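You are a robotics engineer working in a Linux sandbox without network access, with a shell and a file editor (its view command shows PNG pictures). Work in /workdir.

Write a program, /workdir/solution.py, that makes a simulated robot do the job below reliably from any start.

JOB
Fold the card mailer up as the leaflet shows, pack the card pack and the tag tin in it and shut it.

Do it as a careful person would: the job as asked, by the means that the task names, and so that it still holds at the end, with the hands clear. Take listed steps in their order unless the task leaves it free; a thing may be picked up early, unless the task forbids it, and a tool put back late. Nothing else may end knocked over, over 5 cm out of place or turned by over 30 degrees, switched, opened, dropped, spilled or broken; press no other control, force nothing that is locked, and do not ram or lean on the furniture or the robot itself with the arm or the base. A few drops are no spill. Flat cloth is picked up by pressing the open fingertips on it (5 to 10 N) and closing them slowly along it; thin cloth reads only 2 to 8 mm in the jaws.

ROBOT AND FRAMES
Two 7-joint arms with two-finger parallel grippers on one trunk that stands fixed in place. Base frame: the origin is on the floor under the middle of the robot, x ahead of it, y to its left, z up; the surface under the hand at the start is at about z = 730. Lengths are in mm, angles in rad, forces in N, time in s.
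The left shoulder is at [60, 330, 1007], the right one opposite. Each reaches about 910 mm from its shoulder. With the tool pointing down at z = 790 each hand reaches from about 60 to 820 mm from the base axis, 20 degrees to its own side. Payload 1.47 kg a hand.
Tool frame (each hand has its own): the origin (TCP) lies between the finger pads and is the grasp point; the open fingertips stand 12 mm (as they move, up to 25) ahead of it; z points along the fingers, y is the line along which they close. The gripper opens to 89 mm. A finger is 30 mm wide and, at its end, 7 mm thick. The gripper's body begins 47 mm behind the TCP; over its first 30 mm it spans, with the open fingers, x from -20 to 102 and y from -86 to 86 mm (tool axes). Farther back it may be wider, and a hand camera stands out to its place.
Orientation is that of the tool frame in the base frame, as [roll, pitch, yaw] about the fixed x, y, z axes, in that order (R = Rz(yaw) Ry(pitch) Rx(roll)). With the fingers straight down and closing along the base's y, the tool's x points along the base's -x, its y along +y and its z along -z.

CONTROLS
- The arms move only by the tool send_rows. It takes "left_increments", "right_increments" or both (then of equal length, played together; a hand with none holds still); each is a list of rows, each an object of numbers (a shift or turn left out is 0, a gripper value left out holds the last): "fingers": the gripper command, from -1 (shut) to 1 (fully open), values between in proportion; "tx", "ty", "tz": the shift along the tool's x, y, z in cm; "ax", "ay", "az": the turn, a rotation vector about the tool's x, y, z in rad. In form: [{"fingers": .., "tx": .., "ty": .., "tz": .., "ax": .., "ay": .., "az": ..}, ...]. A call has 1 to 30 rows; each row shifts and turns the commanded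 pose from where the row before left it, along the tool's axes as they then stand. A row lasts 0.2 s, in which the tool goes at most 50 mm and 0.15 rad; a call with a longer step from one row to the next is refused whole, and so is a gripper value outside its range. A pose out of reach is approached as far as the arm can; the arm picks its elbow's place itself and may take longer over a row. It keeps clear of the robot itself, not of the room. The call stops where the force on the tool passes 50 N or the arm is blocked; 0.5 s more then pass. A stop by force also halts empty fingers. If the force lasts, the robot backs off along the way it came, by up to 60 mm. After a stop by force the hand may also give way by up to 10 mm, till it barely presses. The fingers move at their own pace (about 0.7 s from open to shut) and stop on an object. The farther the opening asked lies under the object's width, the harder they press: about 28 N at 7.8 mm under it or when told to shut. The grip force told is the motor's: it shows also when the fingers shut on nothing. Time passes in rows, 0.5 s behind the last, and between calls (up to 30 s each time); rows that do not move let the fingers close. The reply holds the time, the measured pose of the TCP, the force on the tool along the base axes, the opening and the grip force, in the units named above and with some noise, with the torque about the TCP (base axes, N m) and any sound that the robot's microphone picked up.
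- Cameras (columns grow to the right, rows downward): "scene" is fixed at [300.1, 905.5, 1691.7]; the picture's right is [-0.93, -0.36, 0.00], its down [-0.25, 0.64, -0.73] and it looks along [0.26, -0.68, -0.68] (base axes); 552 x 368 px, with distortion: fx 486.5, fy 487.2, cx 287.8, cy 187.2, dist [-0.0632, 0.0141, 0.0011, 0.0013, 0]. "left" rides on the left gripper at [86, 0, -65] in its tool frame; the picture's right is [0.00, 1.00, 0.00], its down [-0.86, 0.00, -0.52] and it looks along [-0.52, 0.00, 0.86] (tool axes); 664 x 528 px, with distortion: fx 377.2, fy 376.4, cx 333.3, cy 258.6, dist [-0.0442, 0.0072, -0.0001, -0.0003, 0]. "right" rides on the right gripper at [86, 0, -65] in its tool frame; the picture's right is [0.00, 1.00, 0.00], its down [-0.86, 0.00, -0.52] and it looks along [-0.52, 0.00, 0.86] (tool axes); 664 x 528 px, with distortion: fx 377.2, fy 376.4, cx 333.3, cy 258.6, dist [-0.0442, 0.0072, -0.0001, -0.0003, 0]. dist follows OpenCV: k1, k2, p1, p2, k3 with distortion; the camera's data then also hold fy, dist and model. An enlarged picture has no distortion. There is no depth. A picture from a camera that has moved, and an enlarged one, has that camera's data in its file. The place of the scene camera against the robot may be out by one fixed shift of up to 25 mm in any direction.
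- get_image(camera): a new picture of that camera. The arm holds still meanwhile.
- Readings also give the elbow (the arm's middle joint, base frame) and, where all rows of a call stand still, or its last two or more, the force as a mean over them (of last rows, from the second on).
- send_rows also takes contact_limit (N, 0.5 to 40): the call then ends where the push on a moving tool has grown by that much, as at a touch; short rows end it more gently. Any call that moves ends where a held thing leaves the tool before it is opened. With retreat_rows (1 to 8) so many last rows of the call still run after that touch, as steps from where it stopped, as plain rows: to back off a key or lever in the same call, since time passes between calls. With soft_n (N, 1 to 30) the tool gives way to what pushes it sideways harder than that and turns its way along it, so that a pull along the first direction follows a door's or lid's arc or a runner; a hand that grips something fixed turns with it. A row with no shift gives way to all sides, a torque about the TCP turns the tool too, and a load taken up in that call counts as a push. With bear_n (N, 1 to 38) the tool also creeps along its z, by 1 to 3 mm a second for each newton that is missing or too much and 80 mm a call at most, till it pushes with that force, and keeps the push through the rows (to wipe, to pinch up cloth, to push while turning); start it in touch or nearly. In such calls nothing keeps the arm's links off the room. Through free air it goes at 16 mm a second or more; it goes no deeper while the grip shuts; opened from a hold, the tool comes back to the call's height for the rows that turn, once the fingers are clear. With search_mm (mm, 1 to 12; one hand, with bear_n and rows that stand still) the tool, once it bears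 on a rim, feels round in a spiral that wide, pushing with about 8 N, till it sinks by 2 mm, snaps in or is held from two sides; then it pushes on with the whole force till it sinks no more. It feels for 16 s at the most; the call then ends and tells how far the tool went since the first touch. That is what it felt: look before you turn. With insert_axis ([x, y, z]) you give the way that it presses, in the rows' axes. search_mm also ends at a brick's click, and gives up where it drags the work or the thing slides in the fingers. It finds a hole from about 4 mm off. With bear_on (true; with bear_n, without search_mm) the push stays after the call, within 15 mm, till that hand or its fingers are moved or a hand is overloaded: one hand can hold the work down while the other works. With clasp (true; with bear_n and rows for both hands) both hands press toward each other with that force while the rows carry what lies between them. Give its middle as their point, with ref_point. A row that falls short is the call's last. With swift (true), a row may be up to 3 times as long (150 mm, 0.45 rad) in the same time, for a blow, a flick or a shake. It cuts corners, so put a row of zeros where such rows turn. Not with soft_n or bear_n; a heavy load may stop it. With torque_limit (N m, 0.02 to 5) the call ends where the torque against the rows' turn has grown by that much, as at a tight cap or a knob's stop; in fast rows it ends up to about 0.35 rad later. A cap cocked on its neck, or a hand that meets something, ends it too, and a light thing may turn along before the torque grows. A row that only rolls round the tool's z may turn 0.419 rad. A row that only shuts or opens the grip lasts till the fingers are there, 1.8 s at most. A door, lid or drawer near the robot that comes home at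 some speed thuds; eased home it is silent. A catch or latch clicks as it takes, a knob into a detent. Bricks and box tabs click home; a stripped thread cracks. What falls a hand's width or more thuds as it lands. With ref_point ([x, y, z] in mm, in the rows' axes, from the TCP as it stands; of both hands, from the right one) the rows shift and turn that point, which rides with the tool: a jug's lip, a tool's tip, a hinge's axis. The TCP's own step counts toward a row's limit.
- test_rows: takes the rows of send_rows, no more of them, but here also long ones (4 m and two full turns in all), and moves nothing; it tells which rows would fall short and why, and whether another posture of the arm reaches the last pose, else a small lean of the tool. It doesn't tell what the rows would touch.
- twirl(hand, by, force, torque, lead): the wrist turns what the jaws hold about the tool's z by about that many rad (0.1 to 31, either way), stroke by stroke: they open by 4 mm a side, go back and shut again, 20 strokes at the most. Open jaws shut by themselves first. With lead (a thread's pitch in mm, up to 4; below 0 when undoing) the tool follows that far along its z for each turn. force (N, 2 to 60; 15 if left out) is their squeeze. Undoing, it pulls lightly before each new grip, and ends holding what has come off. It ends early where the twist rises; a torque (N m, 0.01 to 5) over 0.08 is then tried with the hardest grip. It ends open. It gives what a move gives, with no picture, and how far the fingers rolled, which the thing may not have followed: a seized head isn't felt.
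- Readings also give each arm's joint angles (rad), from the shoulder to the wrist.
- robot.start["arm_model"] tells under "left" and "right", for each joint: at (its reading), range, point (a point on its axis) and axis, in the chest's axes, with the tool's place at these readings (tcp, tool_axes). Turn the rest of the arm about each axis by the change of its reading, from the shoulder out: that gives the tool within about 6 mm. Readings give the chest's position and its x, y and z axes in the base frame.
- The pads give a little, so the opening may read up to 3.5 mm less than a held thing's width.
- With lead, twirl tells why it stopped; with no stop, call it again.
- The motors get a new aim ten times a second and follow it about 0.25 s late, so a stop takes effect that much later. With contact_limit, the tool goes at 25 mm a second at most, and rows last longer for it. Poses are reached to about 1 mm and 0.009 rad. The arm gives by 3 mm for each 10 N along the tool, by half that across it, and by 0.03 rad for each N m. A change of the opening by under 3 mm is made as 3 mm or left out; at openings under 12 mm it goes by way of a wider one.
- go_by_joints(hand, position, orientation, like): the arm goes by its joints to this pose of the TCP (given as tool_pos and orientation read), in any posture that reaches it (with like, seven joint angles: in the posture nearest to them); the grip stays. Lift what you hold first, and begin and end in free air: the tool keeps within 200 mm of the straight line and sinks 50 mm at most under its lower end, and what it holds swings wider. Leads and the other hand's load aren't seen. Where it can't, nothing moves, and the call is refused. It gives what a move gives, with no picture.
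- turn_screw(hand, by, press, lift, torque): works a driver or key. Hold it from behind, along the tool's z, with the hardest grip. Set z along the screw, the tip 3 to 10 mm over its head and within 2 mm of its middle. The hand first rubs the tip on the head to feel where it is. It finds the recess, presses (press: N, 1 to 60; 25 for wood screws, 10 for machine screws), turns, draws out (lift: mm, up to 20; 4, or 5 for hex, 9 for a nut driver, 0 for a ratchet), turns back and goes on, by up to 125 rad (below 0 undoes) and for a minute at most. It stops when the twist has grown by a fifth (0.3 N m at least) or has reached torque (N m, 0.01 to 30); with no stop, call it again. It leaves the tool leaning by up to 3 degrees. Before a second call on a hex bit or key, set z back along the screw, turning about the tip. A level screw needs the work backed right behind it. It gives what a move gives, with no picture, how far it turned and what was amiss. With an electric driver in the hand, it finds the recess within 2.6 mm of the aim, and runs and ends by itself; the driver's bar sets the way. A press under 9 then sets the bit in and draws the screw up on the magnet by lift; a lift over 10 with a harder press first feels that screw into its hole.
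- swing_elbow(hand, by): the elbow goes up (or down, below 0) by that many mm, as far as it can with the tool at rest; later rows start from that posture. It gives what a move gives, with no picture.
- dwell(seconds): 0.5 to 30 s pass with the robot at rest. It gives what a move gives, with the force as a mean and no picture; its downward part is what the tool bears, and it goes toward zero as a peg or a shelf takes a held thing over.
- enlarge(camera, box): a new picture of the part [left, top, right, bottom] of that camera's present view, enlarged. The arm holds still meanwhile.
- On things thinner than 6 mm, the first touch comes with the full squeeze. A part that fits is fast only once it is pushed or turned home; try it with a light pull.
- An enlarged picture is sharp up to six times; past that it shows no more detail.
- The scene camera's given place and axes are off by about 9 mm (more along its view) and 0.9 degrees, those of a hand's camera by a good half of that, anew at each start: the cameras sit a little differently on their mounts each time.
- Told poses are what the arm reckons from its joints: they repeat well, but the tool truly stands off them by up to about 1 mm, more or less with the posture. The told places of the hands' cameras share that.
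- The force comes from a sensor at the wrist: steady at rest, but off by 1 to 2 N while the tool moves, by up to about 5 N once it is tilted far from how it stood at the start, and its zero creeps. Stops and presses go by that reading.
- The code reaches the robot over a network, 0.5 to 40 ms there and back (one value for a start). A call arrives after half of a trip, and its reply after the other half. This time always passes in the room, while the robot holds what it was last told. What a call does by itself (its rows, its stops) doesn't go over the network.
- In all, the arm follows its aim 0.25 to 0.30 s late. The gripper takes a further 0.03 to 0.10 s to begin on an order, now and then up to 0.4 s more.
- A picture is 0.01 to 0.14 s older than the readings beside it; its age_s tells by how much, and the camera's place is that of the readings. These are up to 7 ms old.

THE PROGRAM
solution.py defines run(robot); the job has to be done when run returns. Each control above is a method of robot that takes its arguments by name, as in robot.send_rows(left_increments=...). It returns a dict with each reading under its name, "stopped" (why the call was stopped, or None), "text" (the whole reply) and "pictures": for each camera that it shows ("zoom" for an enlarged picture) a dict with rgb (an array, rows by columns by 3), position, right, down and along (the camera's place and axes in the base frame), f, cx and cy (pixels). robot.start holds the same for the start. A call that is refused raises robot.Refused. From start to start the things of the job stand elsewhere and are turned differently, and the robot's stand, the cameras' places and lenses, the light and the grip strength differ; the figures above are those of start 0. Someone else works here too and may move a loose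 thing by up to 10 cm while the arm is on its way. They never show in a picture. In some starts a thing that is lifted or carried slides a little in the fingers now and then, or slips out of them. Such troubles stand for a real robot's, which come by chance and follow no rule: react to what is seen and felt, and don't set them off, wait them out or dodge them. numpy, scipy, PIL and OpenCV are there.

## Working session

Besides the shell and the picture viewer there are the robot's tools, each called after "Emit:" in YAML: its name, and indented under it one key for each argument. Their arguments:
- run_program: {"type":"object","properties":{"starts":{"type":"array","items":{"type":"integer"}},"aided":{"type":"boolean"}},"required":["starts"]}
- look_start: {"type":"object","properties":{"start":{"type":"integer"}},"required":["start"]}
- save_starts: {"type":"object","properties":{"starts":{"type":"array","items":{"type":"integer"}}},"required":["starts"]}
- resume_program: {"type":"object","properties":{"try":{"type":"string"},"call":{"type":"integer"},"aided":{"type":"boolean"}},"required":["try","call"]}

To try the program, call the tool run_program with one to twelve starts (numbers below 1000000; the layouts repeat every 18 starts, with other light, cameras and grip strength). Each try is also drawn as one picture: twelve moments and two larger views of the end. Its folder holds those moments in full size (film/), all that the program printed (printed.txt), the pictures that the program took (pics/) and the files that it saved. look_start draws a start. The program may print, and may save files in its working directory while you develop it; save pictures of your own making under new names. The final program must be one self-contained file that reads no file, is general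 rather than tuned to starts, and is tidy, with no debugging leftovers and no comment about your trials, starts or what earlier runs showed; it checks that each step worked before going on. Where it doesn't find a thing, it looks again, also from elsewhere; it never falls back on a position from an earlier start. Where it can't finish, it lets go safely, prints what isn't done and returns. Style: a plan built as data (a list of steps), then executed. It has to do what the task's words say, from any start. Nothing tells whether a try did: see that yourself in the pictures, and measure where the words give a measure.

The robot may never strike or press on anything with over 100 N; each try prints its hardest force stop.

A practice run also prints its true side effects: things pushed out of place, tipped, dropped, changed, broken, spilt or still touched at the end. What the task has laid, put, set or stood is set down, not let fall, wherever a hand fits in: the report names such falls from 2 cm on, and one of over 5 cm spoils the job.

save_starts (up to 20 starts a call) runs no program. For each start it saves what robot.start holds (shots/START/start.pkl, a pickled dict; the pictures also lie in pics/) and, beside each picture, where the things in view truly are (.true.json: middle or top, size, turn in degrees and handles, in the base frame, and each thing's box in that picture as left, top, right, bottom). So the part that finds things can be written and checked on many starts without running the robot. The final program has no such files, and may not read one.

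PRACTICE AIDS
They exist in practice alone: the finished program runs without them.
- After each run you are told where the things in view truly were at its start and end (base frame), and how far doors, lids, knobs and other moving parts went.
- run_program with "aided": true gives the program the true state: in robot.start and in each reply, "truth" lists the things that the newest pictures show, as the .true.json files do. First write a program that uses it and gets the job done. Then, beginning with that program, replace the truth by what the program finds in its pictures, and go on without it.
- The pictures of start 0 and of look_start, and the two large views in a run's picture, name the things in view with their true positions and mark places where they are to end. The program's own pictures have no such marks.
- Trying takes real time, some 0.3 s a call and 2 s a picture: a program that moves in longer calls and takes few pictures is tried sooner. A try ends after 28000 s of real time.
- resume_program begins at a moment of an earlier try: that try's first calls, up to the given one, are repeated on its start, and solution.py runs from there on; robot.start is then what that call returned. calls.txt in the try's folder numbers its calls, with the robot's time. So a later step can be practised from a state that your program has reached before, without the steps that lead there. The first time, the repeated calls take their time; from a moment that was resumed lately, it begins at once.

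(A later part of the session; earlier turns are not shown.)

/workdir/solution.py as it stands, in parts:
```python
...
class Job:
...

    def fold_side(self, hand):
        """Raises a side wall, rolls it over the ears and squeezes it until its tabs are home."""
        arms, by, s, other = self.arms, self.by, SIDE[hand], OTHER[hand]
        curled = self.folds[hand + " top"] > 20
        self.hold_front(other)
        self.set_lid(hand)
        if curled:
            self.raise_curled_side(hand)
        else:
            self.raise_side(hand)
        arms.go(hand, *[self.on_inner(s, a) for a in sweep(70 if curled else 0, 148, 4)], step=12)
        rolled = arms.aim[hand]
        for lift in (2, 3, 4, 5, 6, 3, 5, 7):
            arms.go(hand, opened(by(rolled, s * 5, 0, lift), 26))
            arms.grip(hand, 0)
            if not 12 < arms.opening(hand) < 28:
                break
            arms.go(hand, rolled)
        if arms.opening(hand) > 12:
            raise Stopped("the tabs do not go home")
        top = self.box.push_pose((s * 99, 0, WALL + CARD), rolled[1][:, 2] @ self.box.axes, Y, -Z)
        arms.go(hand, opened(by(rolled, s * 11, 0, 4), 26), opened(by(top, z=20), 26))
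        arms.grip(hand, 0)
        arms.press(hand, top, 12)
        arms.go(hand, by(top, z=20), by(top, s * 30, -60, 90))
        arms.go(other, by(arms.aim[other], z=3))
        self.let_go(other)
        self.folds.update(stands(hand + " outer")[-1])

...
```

Emit:
run_program:
  starts: [12,7,14,9]
  aided: true

```text
start 12: the program ran to its end; ended at 1041 s after 641 calls; force stops 0; side effects: none; picture: runs/037_start12/film.png
truly, at the start (base frame, mm): card mailer middle [573.0, -30.0, 731.0], turned -81.0 degrees; card pack middle [652.0, 276.0, 739.0], turned 18.0 degrees; card mailer inside top [577.0, -30.0, 733.0], turned -81.0 degrees; tag tin middle [661.0, -371.0, 739.0], turned -88.0 degrees; card mailer right front ear middle [503.0, -170.0, 731.0], turned to -0.0 degrees (shut 90.0, open 0.0); leaf pane middle [593.0, 542.0, 739.0], turned -94.0 degrees; card mailer front wall middle [482.0, -45.0, 731.0], turned to 0.0 degrees (shut 90.0, open 0.0); card mailer right outer wall middle [594.0, -164.0, 731.0], turned to 0.0 degrees (shut 90.0, open 0.0); card mailer right wall top middle [600.0, -198.0, 731.0], turned to 0.0 degrees (shut 90.0, open 0.0); card mailer right inner wall middle [605.0, -232.0, 731.0], turned to 0.0 degrees (shut 90.0, open 0.0); leaf pane middle [596.0, 459.0, 739.0], turned 0.0 degrees; leaf frame middle [709.0, 709.0, 736.0], turned -90.0 degrees; large silicone mat middle [710.0, 710.0, 731.0], turned -90.0 degrees; leaf pane middle [695.0, 525.0, 739.0], turned 38.0 degrees; card mailer right back ear middle [684.0, -142.0, 731.0], turned to 0.0 degrees (shut 90.0, open 0.0); leaf pane middle [701.0, 447.0, 739.0], turned 144.0 degrees
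truly, at the end (base frame, mm): card mailer middle [433.0, 0.0, 731.0], turned -87.0 degrees; card pack middle [652.0, 276.0, 739.0], turned 18.0 degrees; card mailer inside top [437.0, 0.0, 733.0], turned -87.0 degrees; tag tin middle [661.0, -371.0, 739.0], turned -88.0 degrees; card mailer tuck flap middle [497.0, 3.0, 942.0], turned to -0.0 degrees (shut 90.0, open 0.0); card mailer left lid wing middle [494.0, 118.0, 855.0], turned to -8.9 degrees (shut 90.0, open 0.0); card mailer right lid wing middle [505.0, -112.0, 855.0], turned to -8.3 degrees (shut 90.0, open 0.0); card mailer left wall top middle [428.0, 100.0, 795.0], turned to 80.4 degrees (shut 90.0, open 0.0); card mailer right wall top middle [438.0, -101.0, 795.0], turned to 80.8 degrees (shut 90.0, open 0.0); card mailer lid middle [496.0, 3.0, 854.0], turned to -0.2 degrees (shut 90.0, open 0.0); card mailer right front ear middle [404.0, -102.0, 762.0], turned to 89.6 degrees (shut 90.0, open 0.0); card mailer left inner wall middle [428.0, 96.0, 765.0], turned to 98.9 degrees (shut 90.0, open 0.0); card mailer left outer wall middle [428.0, 103.0, 763.0], turned to 89.6 degrees (shut 90.0, open 0.0); card mailer right inner wall middle [438.0, -97.0, 765.0], turned to 98.4 degrees (shut 90.0, open 0.0); card mailer right outer wall middle [438.0, -104.0, 763.0], turned to 89.6 degrees (shut 90.0, open 0.0); card mailer front wall middle [371.0, -4.0, 763.0], turned to 90.0 degrees (shut 90.0, open 0.0)
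truly, parts that move: card mailer right front ear turns from 90 (shut) to 0 (open) degrees: -0 at the start, -20.8 to 172 on the way, 89.6 at the end; card mailer front wall turns from 90 (shut) to 0 (open) degrees: 0 at the start, -3.8 to 146.2 on the way, 90 at the end; card mailer right outer wall turns from 90 (shut) to 0 (open) degrees: 0 at the start, 0 to 90.4 on the way, 89.6 at the end; card mailer right wall top turns from 90 (shut) to 0 (open) degrees: 0 at the start, -0.8 to 99.3 on the way, 80.8 at the end; card mailer right inner wall turns from 90 (shut) to 0 (open) degrees: 0 at the start, -0.1 to 109.2 on the way, 98.4 at the end; card mailer right back ear turns from 90 (shut) to 0 (open) degrees: 0 at the start, -78.8 to 172 on the way, 89.5 at the end; card mailer left front ear turns from 90 (shut) to 0 (open) degrees: -0 at the start, -20.8 to 172 on the way, 89.6 at the end; card mailer left inner wall turns from 90 (shut) to 0 (open) degrees: 0 at the start, 0 to 110.9 on the way, 98.9 at the end
raise the right side and roll it over the ears: the tabs do not go home
raise the left side and roll it over the ears: the tabs do not go home
raise the left side and roll it over the ears: go_by_joints was refused (it found no way there; nothing moved)
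pack the card pack: the card pack cannot be gripped
pack the card pack: the card pack cannot be gripped
pack the card pack: the card pack cannot be gripped
pack the card pack: the card pack cannot be gripped
Giving up: it failed 4 times. Not done: pack the card pack; pack the tag tin; fold the tuck flap; fold the right wing; fold the left wing; shut the lid

start 7: the program ran to its end; ended at 885 s after 536 calls; force stops 0; side effects: none; picture: runs/037_start7/film.png
truly, at the start (base frame, mm): card mailer middle [446.0, 111.0, 731.0], turned -119.0 degrees; card pack middle [486.0, 425.0, 739.0], turned -139.0 degrees; card mailer inside top [449.0, 109.0, 733.0], turned -119.0 degrees; tag tin middle [549.0, -181.0, 739.0], turned -90.0 degrees; card mailer right back ear middle [466.0, -44.0, 731.0], turned to 0.0 degrees (shut 90.0, open 0.0); card mailer right inner wall middle [349.0, -68.0, 731.0], turned to 0.0 degrees (shut 90.0, open 0.0); card mailer right lid wing middle [554.0, -79.0, 731.0], turned to 0.0 degrees (shut 90.0, open 0.0); card mailer right wall top middle [365.0, -38.0, 731.0], turned to 0.0 degrees (shut 90.0, open 0.0); card mailer right outer wall middle [382.0, -7.0, 731.0], turned to 0.0 degrees (shut 90.0, open 0.0); card mailer back wall middle [528.0, 67.0, 731.0], turned to -0.0 degrees (shut 90.0, open 0.0); card mailer lid middle [608.0, 23.0, 731.0], turned to -0.0 degrees (shut 90.0, open 0.0); card mailer left inner wall middle [543.0, 291.0, 731.0], turned to 0.0 degrees (shut 90.0, open 0.0); card mailer right front ear middle [305.0, 43.0, 731.0], turned to -0.0 degrees (shut 90.0, open 0.0); card mailer left wall top middle [527.0, 261.0, 731.0], turned to 0.0 degrees (shut 90.0, open 0.0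); leaf pane middle [496.0, 608.0, 739.0], turned 0.0 degrees; card mailer left front ear middle [426.0, 267.0, 731.0], turned to -0.0 degrees (shut 90.0, open 0.0)
truly, at the end (base frame, mm): card mailer left wall top middle [406.0, 197.0, 795.0], turned to 82.8 degrees (shut 90.0, open 0.0); card mailer left front ear middle [371.0, 193.0, 762.0], turned to 89.5 degrees (shut 90.0, open 0.0); card mailer right wall top middle [429.0, -2.0, 795.0], turned to 82.6 degrees (shut 90.0, open 0.0); card mailer left lid wing middle [407.0, 190.0, 769.0], turned to 89.1 degrees (shut 90.0, open 0.0); card mailer left inner wall middle [406.0, 194.0, 764.0], turned to 96.5 degrees (shut 90.0, open 0.0); card mailer lid middle [418.0, 98.0, 792.0], turned to 91.4 degrees (shut 90.0, open 0.0); card mailer left outer wall middle [405.0, 201.0, 763.0], turned to 89.6 degrees (shut 90.0, open 0.0); card mailer right front ear middle [394.0, -6.0, 762.0], turned to 89.5 degrees (shut 90.0, open 0.0); card mailer front wall middle [356.0, 91.0, 763.0], turned to 89.5 degrees (shut 90.0, open 0.0); card mailer tuck flap middle [359.0, 91.0, 762.0], turned to 88.1 degrees (shut 90.0, open 0.0); card mailer right lid wing middle [428.0, 6.0, 769.0], turned to 89.1 degrees (shut 90.0, open 0.0); card mailer right outer wall middle [429.0, -5.0, 763.0], turned to 89.6 degrees (shut 90.0, open 0.0); card mailer right inner wall middle [428.0, 2.0, 764.0], turned to 96.7 degrees (shut 90.0, open 0.0); card mailer back wall middle [478.0, 105.0, 763.0], turned to 90.8 degrees (shut 90.0, open 0.0)
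truly, parts that move: card mailer right back ear turns from 90 (shut) to 0 (open) degrees: 0 at the start, -78.8 to 172 on the way, 89.6 at the end; card mailer right inner wall turns from 90 (shut) to 0 (open) degrees: 0 at the start, -0.1 to 105.1 on the way, 96.7 at the end; card mailer right lid wing turns from 90 (shut) to 0 (open) degrees: 0 at the start, -12.1 to 172 on the way, 89.1 at the end; card mailer right wall top turns from 90 (shut) to 0 (open) degrees: 0 at the start, -0.7 to 98.9 on the way, 82.6 at the end; card mailer right outer wall turns from 90 (shut) to 0 (open) degrees: 0 at the start, 0 to 90.4 on the way, 89.6 at the end; card mailer back wall turns from 90 (shut) to 0 (open) degrees: -0 at the start, -0.9 to 163.3 on the way, 90.8 at the end; card mailer lid turns from 90 (shut) to 0 (open) degrees: -0 at the start, -0.8 to 91.5 on the way, 91.4 at the end; card mailer left inner wall turns from 90 (shut) to 0 (open) degrees: 0 at the start, 0 to 110.6 on the way, 96.5 at the end
raise the left side and roll it over the ears: the tabs do not go home
The mailer is folded, packed and shut.

start 14: the program ran to its end; ended at 804 s after 518 calls; force stops 0; side effects: none; picture: runs/037_start14/film.png
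truly, at the start (base frame, mm): card mailer middle [578.0, 150.0, 731.0], turned -58.0 degrees; card pack middle [586.0, 396.0, 739.0], turned -93.0 degrees; card mailer inside top [582.0, 152.0, 733.0], turned -58.0 degrees; tag tin middle [619.0, -247.0, 739.0], turned -65.0 degrees; card mailer left inner wall middle [469.0, 323.0, 731.0], turned to 0.0 degrees (shut 90.0, open 0.0); card mailer left wall top middle [488.0, 294.0, 731.0], turned to 0.0 degrees (shut 90.0, open 0.0); card mailer left outer wall middle [506.0, 265.0, 731.0], turned to 0.0 degrees (shut 90.0, open 0.0); card mailer left front ear middle [433.0, 209.0, 731.0], turned to -0.0 degrees (shut 90.0, open 0.0); card mailer left back ear middle [588.0, 307.0, 731.0], turned to 0.0 degrees (shut 90.0, open 0.0); card mailer right front ear middle [568.0, -6.0, 731.0], turned to -0.0 degrees (shut 90.0, open 0.0); card mailer front wall middle [500.0, 101.0, 731.0], turned to 0.0 degrees (shut 90.0, open 0.0); card mailer left lid wing middle [674.0, 347.0, 731.0], turned to 0.0 degrees (shut 90.0, open 0.0); card mailer back wall middle [657.0, 200.0, 731.0], turned to -0.0 degrees (shut 90.0, open 0.0); card mailer right wall top middle [669.0, 7.0, 731.0], turned to 0.0 degrees (shut 90.0, open 0.0); card mailer right outer wall middle [650.0, 36.0, 731.0], turned to 0.0 degrees (shut 90.0, open 0.0); card mailer right inner wall middle [687.0, -22.0, 731.0], turned to 0.0 degrees (shut 90.0, open 0.0)
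truly, at the end (base frame, mm): card mailer middle [438.0, 51.0, 731.0], turned -84.0 degrees; card pack middle [586.0, 396.0, 739.0], turned -93.0 degrees; card mailer inside top [442.0, 51.0, 733.0], turned -84.0 degrees; tag tin middle [619.0, -247.0, 739.0], turned -65.0 degrees; card mailer tuck flap middle [503.0, 58.0, 942.0], turned to -0.0 degrees (shut 90.0, open 0.0); card mailer left lid wing middle [493.0, 173.0, 855.0], turned to -9.4 degrees (shut 90.0, open 0.0); card mailer left inner wall middle [426.0, 165.0, 801.0], turned to 46.6 degrees (shut 90.0, open 0.0); card mailer right lid wing middle [517.0, -56.0, 855.0], turned to -8.3 degrees (shut 90.0, open 0.0); card mailer left wall top middle [423.0, 193.0, 783.0], turned to 55.4 degrees (shut 90.0, open 0.0); card mailer right wall top middle [449.0, -49.0, 795.0], turned to 80.7 degrees (shut 90.0, open 0.0); card mailer left front ear middle [394.0, 147.0, 762.0], turned to 88.3 degrees (shut 90.0, open 0.0); card mailer lid middle [502.0, 58.0, 854.0], turned to 0.3 degrees (shut 90.0, open 0.0); card mailer right front ear middle [415.0, -52.0, 762.0], turned to 89.6 degrees (shut 90.0, open 0.0); card mailer left outer wall middle [425.0, 174.0, 756.0], turned to 50.0 degrees (shut 90.0, open 0.0); card mailer right inner wall middle [449.0, -45.0, 765.0], turned to 98.6 degrees (shut 90.0, open 0.0); card mailer right outer wall middle [450.0, -52.0, 763.0], turned to 89.6 degrees (shut 90.0, open 0.0)
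truly, parts that move: card mailer left inner wall turns from 90 (shut) to 0 (open) degrees: 0 at the start, 0 to 86.1 on the way, 46.6 at the end; card mailer left wall top turns from 90 (shut) to 0 (open) degrees: 0 at the start, -0.8 to 99.5 on the way, 55.4 at the end; card mailer left outer wall turns from 90 (shut) to 0 (open) degrees: 0 at the start, -1.6 to 90.3 on the way, 50 at the end; card mailer left front ear turns from 90 (shut) to 0 (open) degrees: -0 at the start, -26.7 to 172 on the way, 88.3 at the end; card mailer left back ear turns from 90 (shut) to 0 (open) degrees: 0 at the start, -78.8 to 170 on the way, 87.6 at the end; card mailer right front ear turns from 90 (shut) to 0 (open) degrees: -0 at the start, -26.7 to 172 on the way, 89.6 at the end; card mailer front wall turns from 90 (shut) to 0 (open) degrees: 0 at the start, -4.4 to 147.5 on the way, 90.2 at the end; card mailer left lid wing turns from 90 (shut) to 0 (open) degrees: 0 at the start, -12.8 to 0 on the way, -9.4 at the end
raise the right side and roll it over the ears: the tabs do not go home
raise the left side and roll it over the ears: the tabs do not go home
raise the left side and roll it over the ears: go_by_joints was refused (it found no way there; nothing moved)
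raise the left side and roll it over the ears: go_by_joints was refused (it found no way there; nothing moved)
raise the left side and roll it over the ears: go_by_joints was refused (it found no way there; nothing moved)
Giving up: it failed 4 times. Not done: raise the left side and roll it over the ears; pack the card pack; pack the tag tin; fold the tuck flap; fold the right wing; fold the left wing; shut the lid

start 9: the program ran to its end; ended at 887 s after 518 calls; force stops 1, the hardest at 50 N; side effects: none; picture: runs/037_start9/film.png
truly, at the start (base frame, mm): card mailer middle [544.0, 113.0, 731.0], turned -58.0 degrees; card pack middle [585.0, 413.0, 739.0], turned -159.0 degrees; card mailer inside top [548.0, 115.0, 733.0], turned -58.0 degrees; tag tin middle [632.0, -201.0, 739.0], turned -91.0 degrees; card mailer left wall top middle [454.0, 257.0, 731.0], turned to 0.0 degrees (shut 90.0, open 0.0); card mailer left outer wall middle [472.0, 228.0, 731.0], turned to 0.0 degrees (shut 90.0, open 0.0); card mailer left inner wall middle [436.0, 286.0, 731.0], turned to 0.0 degrees (shut 90.0, open 0.0); card mailer left back ear middle [554.0, 270.0, 731.0], turned to 0.0 degrees (shut 90.0, open 0.0); card mailer left front ear middle [399.0, 172.0, 731.0], turned to -0.0 degrees (shut 90.0, open 0.0); card mailer right front ear middle [534.0, -43.0, 731.0], turned to -0.0 degrees (shut 90.0, open 0.0); card mailer front wall middle [466.0, 64.0, 731.0], turned to 0.0 degrees (shut 90.0, open 0.0); card mailer back wall middle [623.0, 163.0, 731.0], turned to -0.0 degrees (shut 90.0, open 0.0); card mailer left lid wing middle [640.0, 310.0, 731.0], turned to 0.0 degrees (shut 90.0, open 0.0); card mailer right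 outer wall middle [616.0, -1.0, 731.0], turned to 0.0 degrees (shut 90.0, open 0.0); card mailer right wall top middle [635.0, -31.0, 731.0], turned to 0.0 degrees (shut 90.0, open 0.0); card mailer right inner wall middle [653.0, -60.0, 731.0], turned to 0.0 degrees (shut 90.0, open 0.0)
truly, at the end (base frame, mm): card mailer left wall top middle [472.0, 179.0, 795.0], turned to 82.3 degrees (shut 90.0, open 0.0); card mailer right wall top middle [483.0, -21.0, 795.0], turned to 82.4 degrees (shut 90.0, open 0.0); card mailer left front ear middle [438.0, 177.0, 762.0], turned to 89.5 degrees (shut 90.0, open 0.0); card mailer left lid wing middle [473.0, 171.0, 769.0], turned to 90.3 degrees (shut 90.0, open 0.0); card mailer right front ear middle [448.0, -23.0, 762.0], turned to 89.5 degrees (shut 90.0, open 0.0); card mailer left inner wall middle [473.0, 175.0, 764.0], turned to 97.0 degrees (shut 90.0, open 0.0); card mailer left outer wall middle [472.0, 182.0, 763.0], turned to 89.6 degrees (shut 90.0, open 0.0); card mailer lid middle [478.0, 79.0, 792.0], turned to 91.0 degrees (shut 90.0, open 0.0); card mailer right lid wing middle [482.0, -13.0, 769.0], turned to 89.2 degrees (shut 90.0, open 0.0); card mailer right outer wall middle [483.0, -25.0, 763.0], turned to 89.6 degrees (shut 90.0, open 0.0); card mailer right inner wall middle [482.0, -17.0, 764.0], turned to 96.9 degrees (shut 90.0, open 0.0); card mailer front wall middle [416.0, 76.0, 763.0], turned to 89.2 degrees (shut 90.0, open 0.0); card mailer tuck flap middle [419.0, 76.0, 762.0], turned to 88.6 degrees (shut 90.0, open 0.0); card mailer back wall middle [538.0, 82.0, 763.0], turned to 91.2 degrees (shut 90.0, open 0.0)
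truly, parts that move: card mailer left wall top turns from 90 (shut) to 0 (open) degrees: 0 at the start, -0.8 to 99.6 on the way, 82.3 at the end; card mailer left outer wall turns from 90 (shut) to 0 (open) degrees: 0 at the start, -0.1 to 90.4 on the way, 89.6 at the end; card mailer left inner wall turns from 90 (shut) to 0 (open) degrees: 0 at the start, 0 to 110.2 on the way, 97 at the end; card mailer left back ear turns from 90 (shut) to 0 (open) degrees: 0 at the start, -78.8 to 171.9 on the way, 89.6 at the end; card mailer left front ear turns from 90 (shut) to 0 (open) degrees: -0 at the start, -25.6 to 172 on the way, 89.5 at the end; card mailer right front ear turns from 90 (shut) to 0 (open) degrees: -0 at the start, -25.6 to 172 on the way, 89.5 at the end; card mailer front wall turns from 90 (shut) to 0 (open) degrees: 0 at the start, -4.1 to 148.1 on the way, 89.2 at the end; card mailer back wall turns from 90 (shut) to 0 (open) degrees: -0 at the start, -0.7 to 163.1 on the way, 91.2 at the end
lift the front wall: the right hand was stopped (stopped in row 3 (left hand): the force on the tool passed its limit at 50 N (the readings are from after the stop); the commanded pose is now the measured one)
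The mailer is folded, packed and shut.
```

View /workdir/runs/037_start7/film.png

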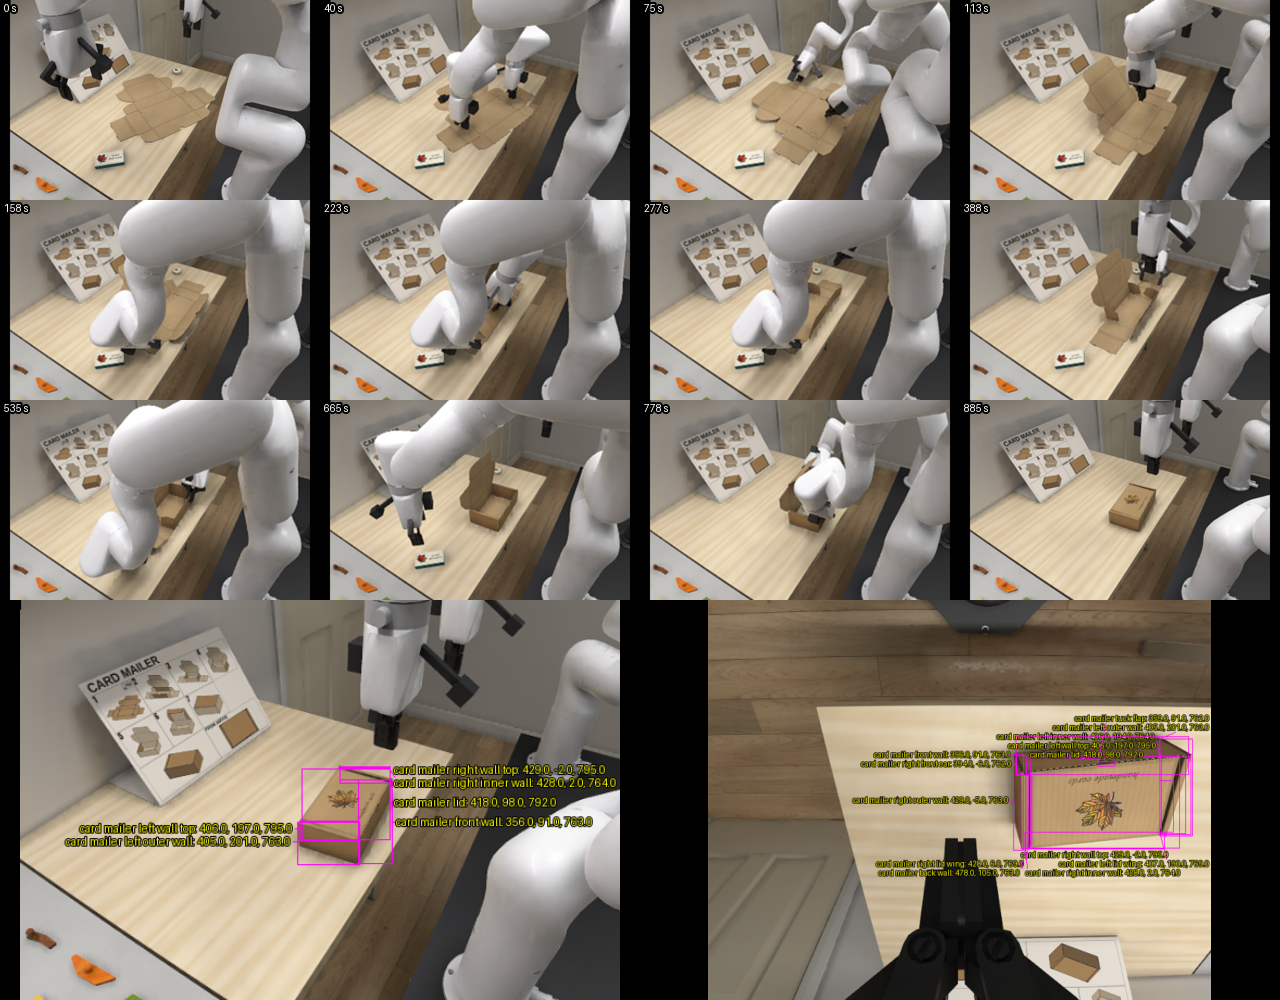

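```bash
cd /workdir; for s in 12 7 14 9; do echo S$s; grep -E "^[0-9]+ (fold_side|set_lid)" runs/037_start$s/log.txt | grep -E "fold_side:1[0-9]+ s[lr].*[lr]w[0-9]" | awk '{print}' | sed -E 's/ +/ /g; s/-0([, ])/0\1/g; s/ [lr]w(2\.[5-9]|3\.[0-3])//; s/fold_side//' | grep -E "[lr]w[0-9]" | cut -c1-90 | head -0; done; n=$(grep -m1 set_lid runs/037_start12/log.txt | cut -d' ' -f1); dev/lg 037_start12 $((n-5)) $((n+44)) | sed 's/fold_side//' | cut -c1-110; grep -n "def fold_side" -A22 runs/037_start12/solution.py | cut -c1-70 | sed -n '11,19p'
```

```text
S12
S7
S14
S9
249 pinch:998 sl d=0,0,-1 fw=80 
250 hold_front:995 sl d=-1,1,-1 fw=89 
251 set_lid:1018 sr d=-1,1,-1 t1 
252 set_lid:1018 gr d=-1,1,-1 t1 r3,-1,0 
253 set_lid:1018 gr d=-1,1,-1 t1 r2,-1,0 
254 set_lid:1019 sr d=-1,0,-1 t1 r3,-1,0 
255 pinch:998 sr d=-1,1,-1 t1 r3,-1,0 rw2.9 
256 set_lid:1021 sr d=0,0,-1 bw=85 rlw=-13 l3,1,0 rw2.9 
257 let_go:1003 sr d=-1,1,-1 t1 rlw=-8 r3,0,0 
258 let_go:1004 sr d=-1,1,-1 t1 r3,0,0 
259 set_lid:1023 sr d=-1,1,-1 t1 r3,0,0 
260 raise_side:1039 sr d=-1,1,-1 t1 r3,0,0 
261 raise_side:1039 gr d=-1,1,-1 t1 
262 raise_side:1040 sr d=-1,1,-1 t1 
263 raise_side:1043 sl d=-2,1,-1 t9 fw=83 low=4 
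264 raise_side:1044 sr d=-2,1,-1 t9 
265 raise_side:1045 sl d=-1,2,-1 fw=90 low=1 row=9 riw=4 rwt=5 l0,0,4 
266 raise_side:1046 sr d=-1,1,-1 row=86 l0,0,4 r2,-1,-1 
267 :1083 sr d=-2,2,0 row=90 riw=16 rwt=99 rbe=90 l0,1,5 r0,-1,3 
268 :1083 sr d=-2,1,0 riw=50 l0,1,4 r-1,-1,2 
269 :1086 sr d=0,1,-1 riw=58 l2,1,4 r-3,-2,0 
270 :1087 sr d=-1,1,0 riw=71 rwt=92 l1,1,5 r2,-1,3 rw21.6 
271 :1090 sr d=-1,1,0 row=89 riw=57 l1,1,4 
272 :1086 sr d=-1,1,-1 riw=61 rwt=97 l1,1,5 
273 :1087 sr d=-2,1,0 riw=78 rwt=87 l0,1,5 r3,-1,2 rw19.9 
274 :1090 sr d=-2,1,0 riw=61 rwt=88 l0,1,5 
275 :1086 sr d=-1,1,-1 riw=66 rwt=92 l1,1,5 r-2,-2,0 
276 :1087 sr d=-2,1,0 riw=80 rwt=85 l0,0,4 r3,-1,1 rw19.9 
277 :1090 sr d=-2,1,0 riw=62 rwt=88 l0,1,4 
278 :1086 sr d=-1,1,-1 riw=67 rwt=90 l1,1,3 
279 :1087 sr d=-2,1,0 riw=79 rwt=86 l-1,0,4 r2,-1,1 rw19.7 
280 :1090 sr d=-2,1,0 riw=64 l1,1,3 
281 :1086 sr d=-1,1,0 riw=68 rwt=89 l1,1,3 
282 :1087 sr d=-2,1,0 riw=80 rwt=85 l0,0,4 r2,0,1 rw19.2 
283 :1090 sr d=-1,1,-1 riw=64 l0,0,4 
284 :1086 sr d=-1,1,-1 riw=69 rwt=89 l1,0,3 
285 :1087 sr d=-2,1,0 riw=83 rwt=83 l0,0,4 r2,-1,2 rw19.2 
286 :1090 sr d=-2,1,0 riw=67 l0,0,3 
287 :1086 sr d=-1,1,-1 riw=71 rwt=87 l1,1,3 
288 :1087 sr d=-2,1,0 riw=83 rwt=83 l-1,0,4 r2,-1,2 rw19.2 
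289 :1090 sr d=-2,1,0 riw=67 l0,0,3 
290 :1086 sr d=-1,0,-1 riw=73 l1,0,4 
291 :1087 sr d=-2,1,0 riw=86 rwt=81 l-1,-1,4 r3,0,1 rw18.0 
292 :1090 sr d=-2,1,0 riw=68 l-1,-1,4 
293 draw_back:1270 sl d=-2,1,0 fw=86 rwt=83 
294 draw_back:1270 sr d=-25,-28,2 row=51 riw=47 rwt=57 rbe=88 
295 look:766 sl d=-25,-28,2 
1083-        arms.go(hand, *[self.on_inner(s, a) for a in sweep(70 if 
1084-        rolled = arms.aim[hand]
1085-        for lift in (2, 3, 4, 5, 6, 3, 5, 7):
1086-            arms.go(hand, opened(by(rolled, s * 5, 0, lift), 26))
1087-            arms.grip(hand, 0)
1088-            if not 12 < arms.opening(hand) < 28:
1089-                break
1090-            arms.go(hand, rolled)
1091-        if arms.opening(hand) > 12:
```

```bash
cd /workdir; ls dev runs | head -120; wc -l dev/core.py dev/eyes.py dev/job.py solution.py; cat dev/mk
```

```text
dev:
a5.py
arm.py
core.py
eyes.py
job.py
lg
lib0.py
lib1.py
lk.py
loc.py
mk
model.py
old
r
real.py
sim.py
t5.py
t7.py
vis.py
vt.py

runs:
002_start1
003_start3
004_start3
005_start3
006_start3
007_start3
008_start3
009_start3
010_start3
011_start3
012_start3
013_start3
014_start3
015_start3
016_start3
017_start6
018_start3
019_start10
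019_start12
019_start3
020_start3
021_start3
022_start3
023_start3
024_start3
025_start3
026_start3
027_start3
028_start3
029_start3
030_start3
031_start3
032_start12
032_start7
033_start12
034_start12
035_start12
035_start7
036_start10
036_start12
036_start14
036_start6
036_start7
036_start9
037_start12
037_start14
037_start7
037_start9
   318 dev/core.py
   334 dev/eyes.py
   670 dev/job.py
  1388 solution.py
  2710 total
#!/bin/bash
# mk            : full program with logging;  mk final : without;  mk RUN N K : resume after look N of RUN at plan step K
cd /workdir/dev
if [ "$1" = final ]; then cat core.py eyes.py job.py > ../solution.py
else cat core.py eyes.py job.py real.py > ../solution.py
if [ -n "$1" ]; then python3 - "$@" >> ../solution.py <<'P'
import pickle,sys,numpy as np
run,n,k=sys.argv[1],int(sys.argv[2]),sys.argv[3]
L=[l for l in pickle.load(open(f'/workdir/runs/{run}/looks.pkl','rb')) if l['n']==n][0]
fl=lambda t:tuple(map(float,t))
print('RESUME =',[dict(n=n,mounts={h:fl(m) for h,m in L['mounts'].items()},edge=float(L['edge']),got=(fl(L['got'][0]),{a:float(b) for a,b in L['got'][1].items()}),places={a:fl(b) for a,b in L['places'].items()})])
print(f'''def run(robot):
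    job = resume(robot, None, {n})
    try:
        for step in PLAN[{k if ':' in k else k+':'}]: carry_out(job, step)
    except Unfinished as x: print('UNFINISHED', step.text, x)''')
P
fi; fi; python3 -m py_compile ../solution.py
```

```bash
cd /workdir; cat dev/core.py
```

```text
from collections import namedtuple
from types import SimpleNamespace

import cv2
import numpy as np
from scipy.optimize import least_squares
from scipy.spatial.transform import Rotation

HANDS = ("left", "right")
SIDE = {"right": 1, "left": -1}
OTHER = {"left": "right", "right": "left"}
TABLE_Z = 730.0
OPEN = 88.9                      # widest opening of the jaws
CARD = 2.8                       # thickness of the card
X, Y, Z = np.eye(3)
# Balls that together hold a hand and its camera, in the tool frame.
HAND_BALLS = np.array([(0, -25, 0), (0, 25, 0), (0, -40, -65), (0, 40, -65), (86, 0, -72), (0, 0, -140), (0, 0, -220)], float)
BALL_RADII = np.array([30, 30, 45, 45, 30, 58, 55], float)


class Unfinished(Exception):
    """The job cannot go on; the text says why."""


class Stopped(Unfinished):
    """A move did not go as planned; its step can be tried again."""


def vec(*a):
    return np.array(a, float)


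def unit(v):
    v = np.asarray(v, float)
    return v / np.linalg.norm(v)


def cos(deg):
    return np.cos(np.radians(deg))


def sin(deg):
    return np.sin(np.radians(deg))


def turn(axis, deg):
    return Rotation.from_rotvec(unit(axis) * np.radians(deg)).as_matrix()


def wrap(deg):
    return (deg + 180.0) % 360.0 - 180.0


def sweep(a, b, step):
    """Values from a to b, both included, at most step apart."""
    return np.linspace(a, b, int(np.ceil(abs(b - a) / step)) + 1)


def tool_axes(fingers, camera):
    """Orientation with the fingers along one direction and the camera toward another."""
    z = unit(fingers)
    x = unit(np.asarray(camera, float) - z * (z @ camera))
    return np.column_stack([x, np.cross(z, x), z])


def tip_ahead(opening):
    """How far the fingertips stand ahead of the TCP at this opening."""
    return np.sqrt(55.0 ** 2 - (opening / 2 - 9.0) ** 2) - 29.9


class Frame:
    """A place on the table. For the mailer: x to its right, y toward its lid."""

    def __init__(self, x, y, yaw):
        self.origin, self.yaw, self.axes = vec(x, y, TABLE_Z), yaw, turn(Z, yaw)

    def world(self, p):
        return self.origin + np.asarray(p, float) @ self.axes.T

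    def local(self, p):
        return (np.asarray(p, float) - self.origin) @ self.axes

    def pose(self, point, fingers, camera, opening=0.0, offset=(0, 0, 0)):
        """Hand pose that puts the fingertips' middle, moved by offset (tool axes), at point."""
        axes = self.axes @ tool_axes(fingers, camera)
        return self.world(point) - axes @ (vec(*offset) + Z * tip_ahead(opening)), axes, opening

    def pad_pose(self, point, fingers, camera, opening, side, depth=0.0):
        """Hand pose that puts the pad lying toward side at point, depth behind its tip."""
        sign = np.sign(tool_axes(fingers, camera)[:, 1] @ side)
        return self.pose(point, fingers, camera, opening, (0, sign * (opening / 2 + 0.5), -depth))

    def push_pose(self, point, fingers, camera, toward, centred=False):
        """Hand pose whose shut fingertips touch, at point, a face that lies toward a direction.

        With centred it is their middle, not the touching corner, that stands over the point."""
        n = unit(toward) @ tool_axes(fingers, camera)
        corner = vec(12 * np.clip(n[0] * 8, -1, 1), 4.5 * np.clip(n[1] * 8, -1, 1), -3) + 3 * n
        return self.pose(point, fingers, camera, 0.0, n * (corner @ n) if centred else corner)


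def shifted(pose, by):
    return (pose[0] + by,) + tuple(pose[1:])


def opened(pose, opening):
    return pose[0], pose[1], opening


def backed(pose, mm):
    """The same pose, drawn back along the fingers."""
    return shifted(pose, -mm * pose[1][:, 2])


class Kinematics:
    """One arm's joint model, to choose a posture that stays far from its limits."""

    def __init__(self, model, chest):
        self.at, self.range = np.array(model["at"]), np.array(model["range"])
        self.points = np.array(model["point"]) + chest
        self.axes = np.array([unit(a) for a in model["axis"]])
        self.tcp = np.array(model["tcp"]) + chest
        self.tool = Rotation.from_matrix(np.array(model["tool_axes"]).T).as_matrix()

    def forward(self, q):
        rot, shift, points, axes = np.eye(3), np.zeros(3), [], []
        turns = Rotation.from_rotvec(self.axes * (q - self.at)[:, None]).as_matrix()
        for point, axis, joint in zip(self.points, self.axes, turns):
            points.append(rot @ point + shift)
            axes.append(rot @ axis)
            shift, rot = shift + rot @ (point - joint @ point), rot @ joint
        return rot @ self.tcp + shift, rot @ self.tool, np.array(points), np.array(axes)

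    def solve(self, position, axes, q):
        for _ in range(60):
            p, rot, points, joint_axes = self.forward(q)
            miss = np.r_[(position - p) / 300, Rotation.from_matrix(axes @ rot.T).as_rotvec()]
            if np.linalg.norm(miss) < 5e-4:
                return (q + np.pi) % (2 * np.pi) - np.pi
            jac = np.vstack([np.cross(joint_axes, p - points).T / 300, joint_axes.T])
            step = jac.T @ np.linalg.solve(jac @ jac.T + 1e-3 * np.eye(6), miss)
            q = q + step * min(1.0, 0.3 / np.abs(step).max())
        return None

    def posture(self, position, axes):
        """Joint angles for a pose with the elbow up, or None."""
        def cost(q):
            room = np.minimum(q - self.range[:, 0], self.range[:, 1] - q).min()
            return q[2] ** 2 + 0.3 * q[4] ** 2 + 20 * max(0.0, 0.35 - room)
        seeds = [vec(a, 0, 0, 1.8, 0, 1.3, b) for a in (-0.3, 0.3, 0.9) for b in (-2, 0, 2)]
        found = [q for q in (self.solve(position, axes, q) for q in seeds) if q is not None]
        return min(found, key=cost, default=None)


class Arms:
    """Moves the hands through poses (position, axes, opening) given in the base frame."""

    def __init__(self, robot):
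        self.robot, self.reply = robot, robot.start
        chest = np.array(robot.start["chest position"])
        self.model = {h: Kinematics(robot.start["arm_model"][h], chest) for h in HANDS}
        self.aim = {h: self.measured(h) for h in HANDS}
        self.obstacles = np.empty((0, 3))

    def call(self, control, **arguments):
        try:
            reply = getattr(self.robot, control)(**arguments)
        except self.robot.Refused as refusal:
            raise Stopped(f"{control} was refused ({refusal})") from refusal
        if "left_tool_pos" in reply:
            self.reply = reply
        return reply

    def measured(self, hand):
        axes = Rotation.from_euler("xyz", self.reply[hand + "_orientation"]).as_matrix()
        return np.array(self.reply[hand + "_tool_pos"], float), axes, self.opening(hand)

    def opening(self, hand):
        return self.reply[hand + "_opening"]

    def force(self, hand):
        return np.array(self.reply[hand + "_ft_force"], float)

    def resync(self, hand):
        self.aim[hand] = self.measured(hand)[:2] + (self.aim[hand][2],)

    def _split(self, ways, step, angle):
        """Cuts the hands' ways into an equal number of short steps."""
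        now, steps = {h: self.aim[h] for h in ways}, {h: [] for h in ways}
        for k in range(max(len(way) for way in ways.values())):
            to = {h: way[min(k, len(way) - 1)] for h, way in ways.items()}
            spin = {h: Rotation.from_matrix(now[h][1].T @ to[h][1]).as_rotvec() for h in ways}
            count = max(max(np.linalg.norm(to[h][0] - now[h][0]) / step, np.linalg.norm(spin[h]) / angle,
                            abs(to[h][2] - now[h][2]) / 22 * (np.linalg.norm(to[h][0] - now[h][0]) > 0), 1) for h in ways)
            count = int(np.ceil(count - 1e-6))
            for h in ways:
                for t in np.arange(1, count + 1) / count:
                    steps[h].append((now[h][0] + t * (to[h][0] - now[h][0]),
                                     now[h][1] @ Rotation.from_rotvec(t * spin[h]).as_matrix(),
                                     now[h][2] + t * (to[h][2] - now[h][2])))
            now = to
        return steps

    def _rows(self, hand, steps):
        rows, last = [], self.aim[hand]
        for pose in steps:
            shift = last[1].T @ (pose[0] - last[0]) / 10
            spin = Rotation.from_matrix(last[1].T @ pose[1]).as_rotvec()
            values = [*shift, *spin, np.clip(2 * pose[2] / OPEN - 1, -1, 1)]
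            rows.append(dict(zip(("tx", "ty", "tz", "ax", "ay", "az", "fingers"), map(float, values))))
            last = pose
        self.aim[hand] = last
        return rows

    def move(self, ways, step=45.0, angle=0.145, **options):
        """Plays {hand: [poses]} together. Returns why it ended early, or None."""
        steps = self._split(ways, step, angle)
        while any(steps.values()):
            rows = {h + "_increments": self._rows(h, steps[h][:30]) for h in ways}
            reply = self.call("send_rows", **rows, **options)
            why = reply["stopped"]
            short = [h for h in ways if h + " hand out of reach" in reply["text"]]
            for hand in (ways if why else short):
                self.resync(hand)
            if why and "held thing left" in why:
                done = int(why.split("row ")[1].split()[0])
                steps = self._split({h: steps[h][done - 1:] for h in ways}, 45.0, 0.145)
            elif why or short:
                return why or "out of reach"
            else:
                steps = {h: steps[h][30:] for h in ways}
        return None

    def go(self, hand, *poses, **options):
        why = self.move({hand: poses}, **options)
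        if why and "contact_limit" not in options:
            raise Stopped(f"the {hand} hand was stopped ({why})")
        return why

    def both(self, ways, **options):
        why = self.move(ways, **options)
        if why:
            raise Stopped(f"the hands were stopped ({why})")

    def grip(self, hand, opening):
        self.go(hand, opened(self.aim[hand], opening))

    def _gaps(self, hand, postures):
        """The hand's gap to the obstacles and to the other hand, all along the joints' way through these postures."""
        position, axes, _ = self.measured(OTHER[hand])
        centres = np.vstack([self.obstacles, position + HAND_BALLS @ axes.T])
        radii = np.r_[np.zeros(len(self.obstacles)), BALL_RADII]
        gaps = []
        for first, last in zip(postures, postures[1:]):
            way = [self.model[hand].forward(q)[:2] for q in np.linspace(first, last, 20)]
            floor = min(way[0][0][2], way[-1][0][2]) - 45
            for position, axes in way:
                apart = np.linalg.norm((position + HAND_BALLS @ axes.T)[:, None] - centres, axis=2)
                gaps.append((apart - radii - BALL_RADII[:, None]).min() + min(0.0, position[2] - floor))
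        return np.array(gaps)

    def jump(self, hand, pose):
        """Goes by the joints to a pose in free air, by a way point if need be, and arrives in a good posture."""
        if abs(pose[2] - self.aim[hand][2]) > 1:
            self.grip(hand, pose[2])
        model, now = self.model[hand], np.array(self.reply[hand + "_joint angles"])
        goal = (pose, model.posture(*pose[:2]))
        if goal[1] is None:
            raise Stopped(f"the {hand} hand cannot reach {np.round(pose[0])}")
        asides = [vec(back, -SIDE[hand] * out, up) for back, out, up in ((0, 90, 0), (-60, 70, 70), (-60, 150, 110), (-130, 70, 140))]
        widest, route = -np.inf, None
        for via in [None] + [shifted(end, aside) for aside in asides for end in (pose, self.aim[hand])]:
            legs = [(via, model.posture(*via[:2])), goal] if via else [goal]
            if legs[0][1] is None:
                continue
            gaps = self._gaps(hand, [now] + [joints for _, joints in legs])
            if gaps.min() > widest:
                widest, route = gaps.min(), legs
            if widest > min(40, gaps[0] - 3, gaps[-1] - 3):
                break
        for (position, axes, _), joints in route:
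            reply = self.call("go_by_joints", hand=hand, position=position.tolist(), like=joints.tolist(),
                              orientation=Rotation.from_matrix(axes).as_euler("xyz").tolist())
            self.resync(hand)
            if reply["stopped"]:
                raise Stopped(f"the {hand} hand was stopped ({reply['stopped']})")

    def retire(self, hand, pose):
        """Goes to a high pose from lower down: straight there while the fingers turn downward, then by the joints."""
        position, axes, opening = self.aim[hand]
        if position[2] < pose[0][2] - 30:
            downward = Rotation.align_vectors([-Z], [axes[:, 2]])[0].as_matrix() @ axes
            self.move({hand: [(pose[0] - SIDE[hand] * 50 * Y, downward, opening)]})
        if np.linalg.norm(self.aim[hand][0] - pose[0]) > 25 or not np.allclose(self.aim[hand][1], pose[1], atol=0.1):
            self.jump(hand, pose)

    def press(self, hand, pose, newtons):
        """Sets the fingertips down at pose and presses straight down with about this force."""
        self.go(hand, shifted(pose, 12 * Z))
        wanted = self.force(hand) + newtons * Z
        self.go(hand, shifted(pose, -0.15 * newtons * Z), step=6)
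        for _ in range(6):
            excess = self.force(hand) - wanted
            if np.linalg.norm(excess) < 0.1 * newtons:
                return
            self.go(hand, shifted(self.aim[hand], np.clip(excess / (5, 5, 3.3), -4, 4)), step=4)

    def bear_down(self, hand, pose, newtons):
        """The same, and the push stays whatever stops the other hand."""
        self.press(hand, pose, newtons)
        self.move({hand: [self.aim[hand]] * 3}, bear_n=-newtons * pose[1][2, 2], bear_on=True)

    def lift_off(self, hands, shift):
        """Ends a push: the hands rise clear, take their true poses as their aims and go on by shift."""
        for step in (22 * Z, shift):
            for hand in hands:
                self.resync(hand)
            self.both({h: [shifted(self.aim[h], step)] for h in hands})
```

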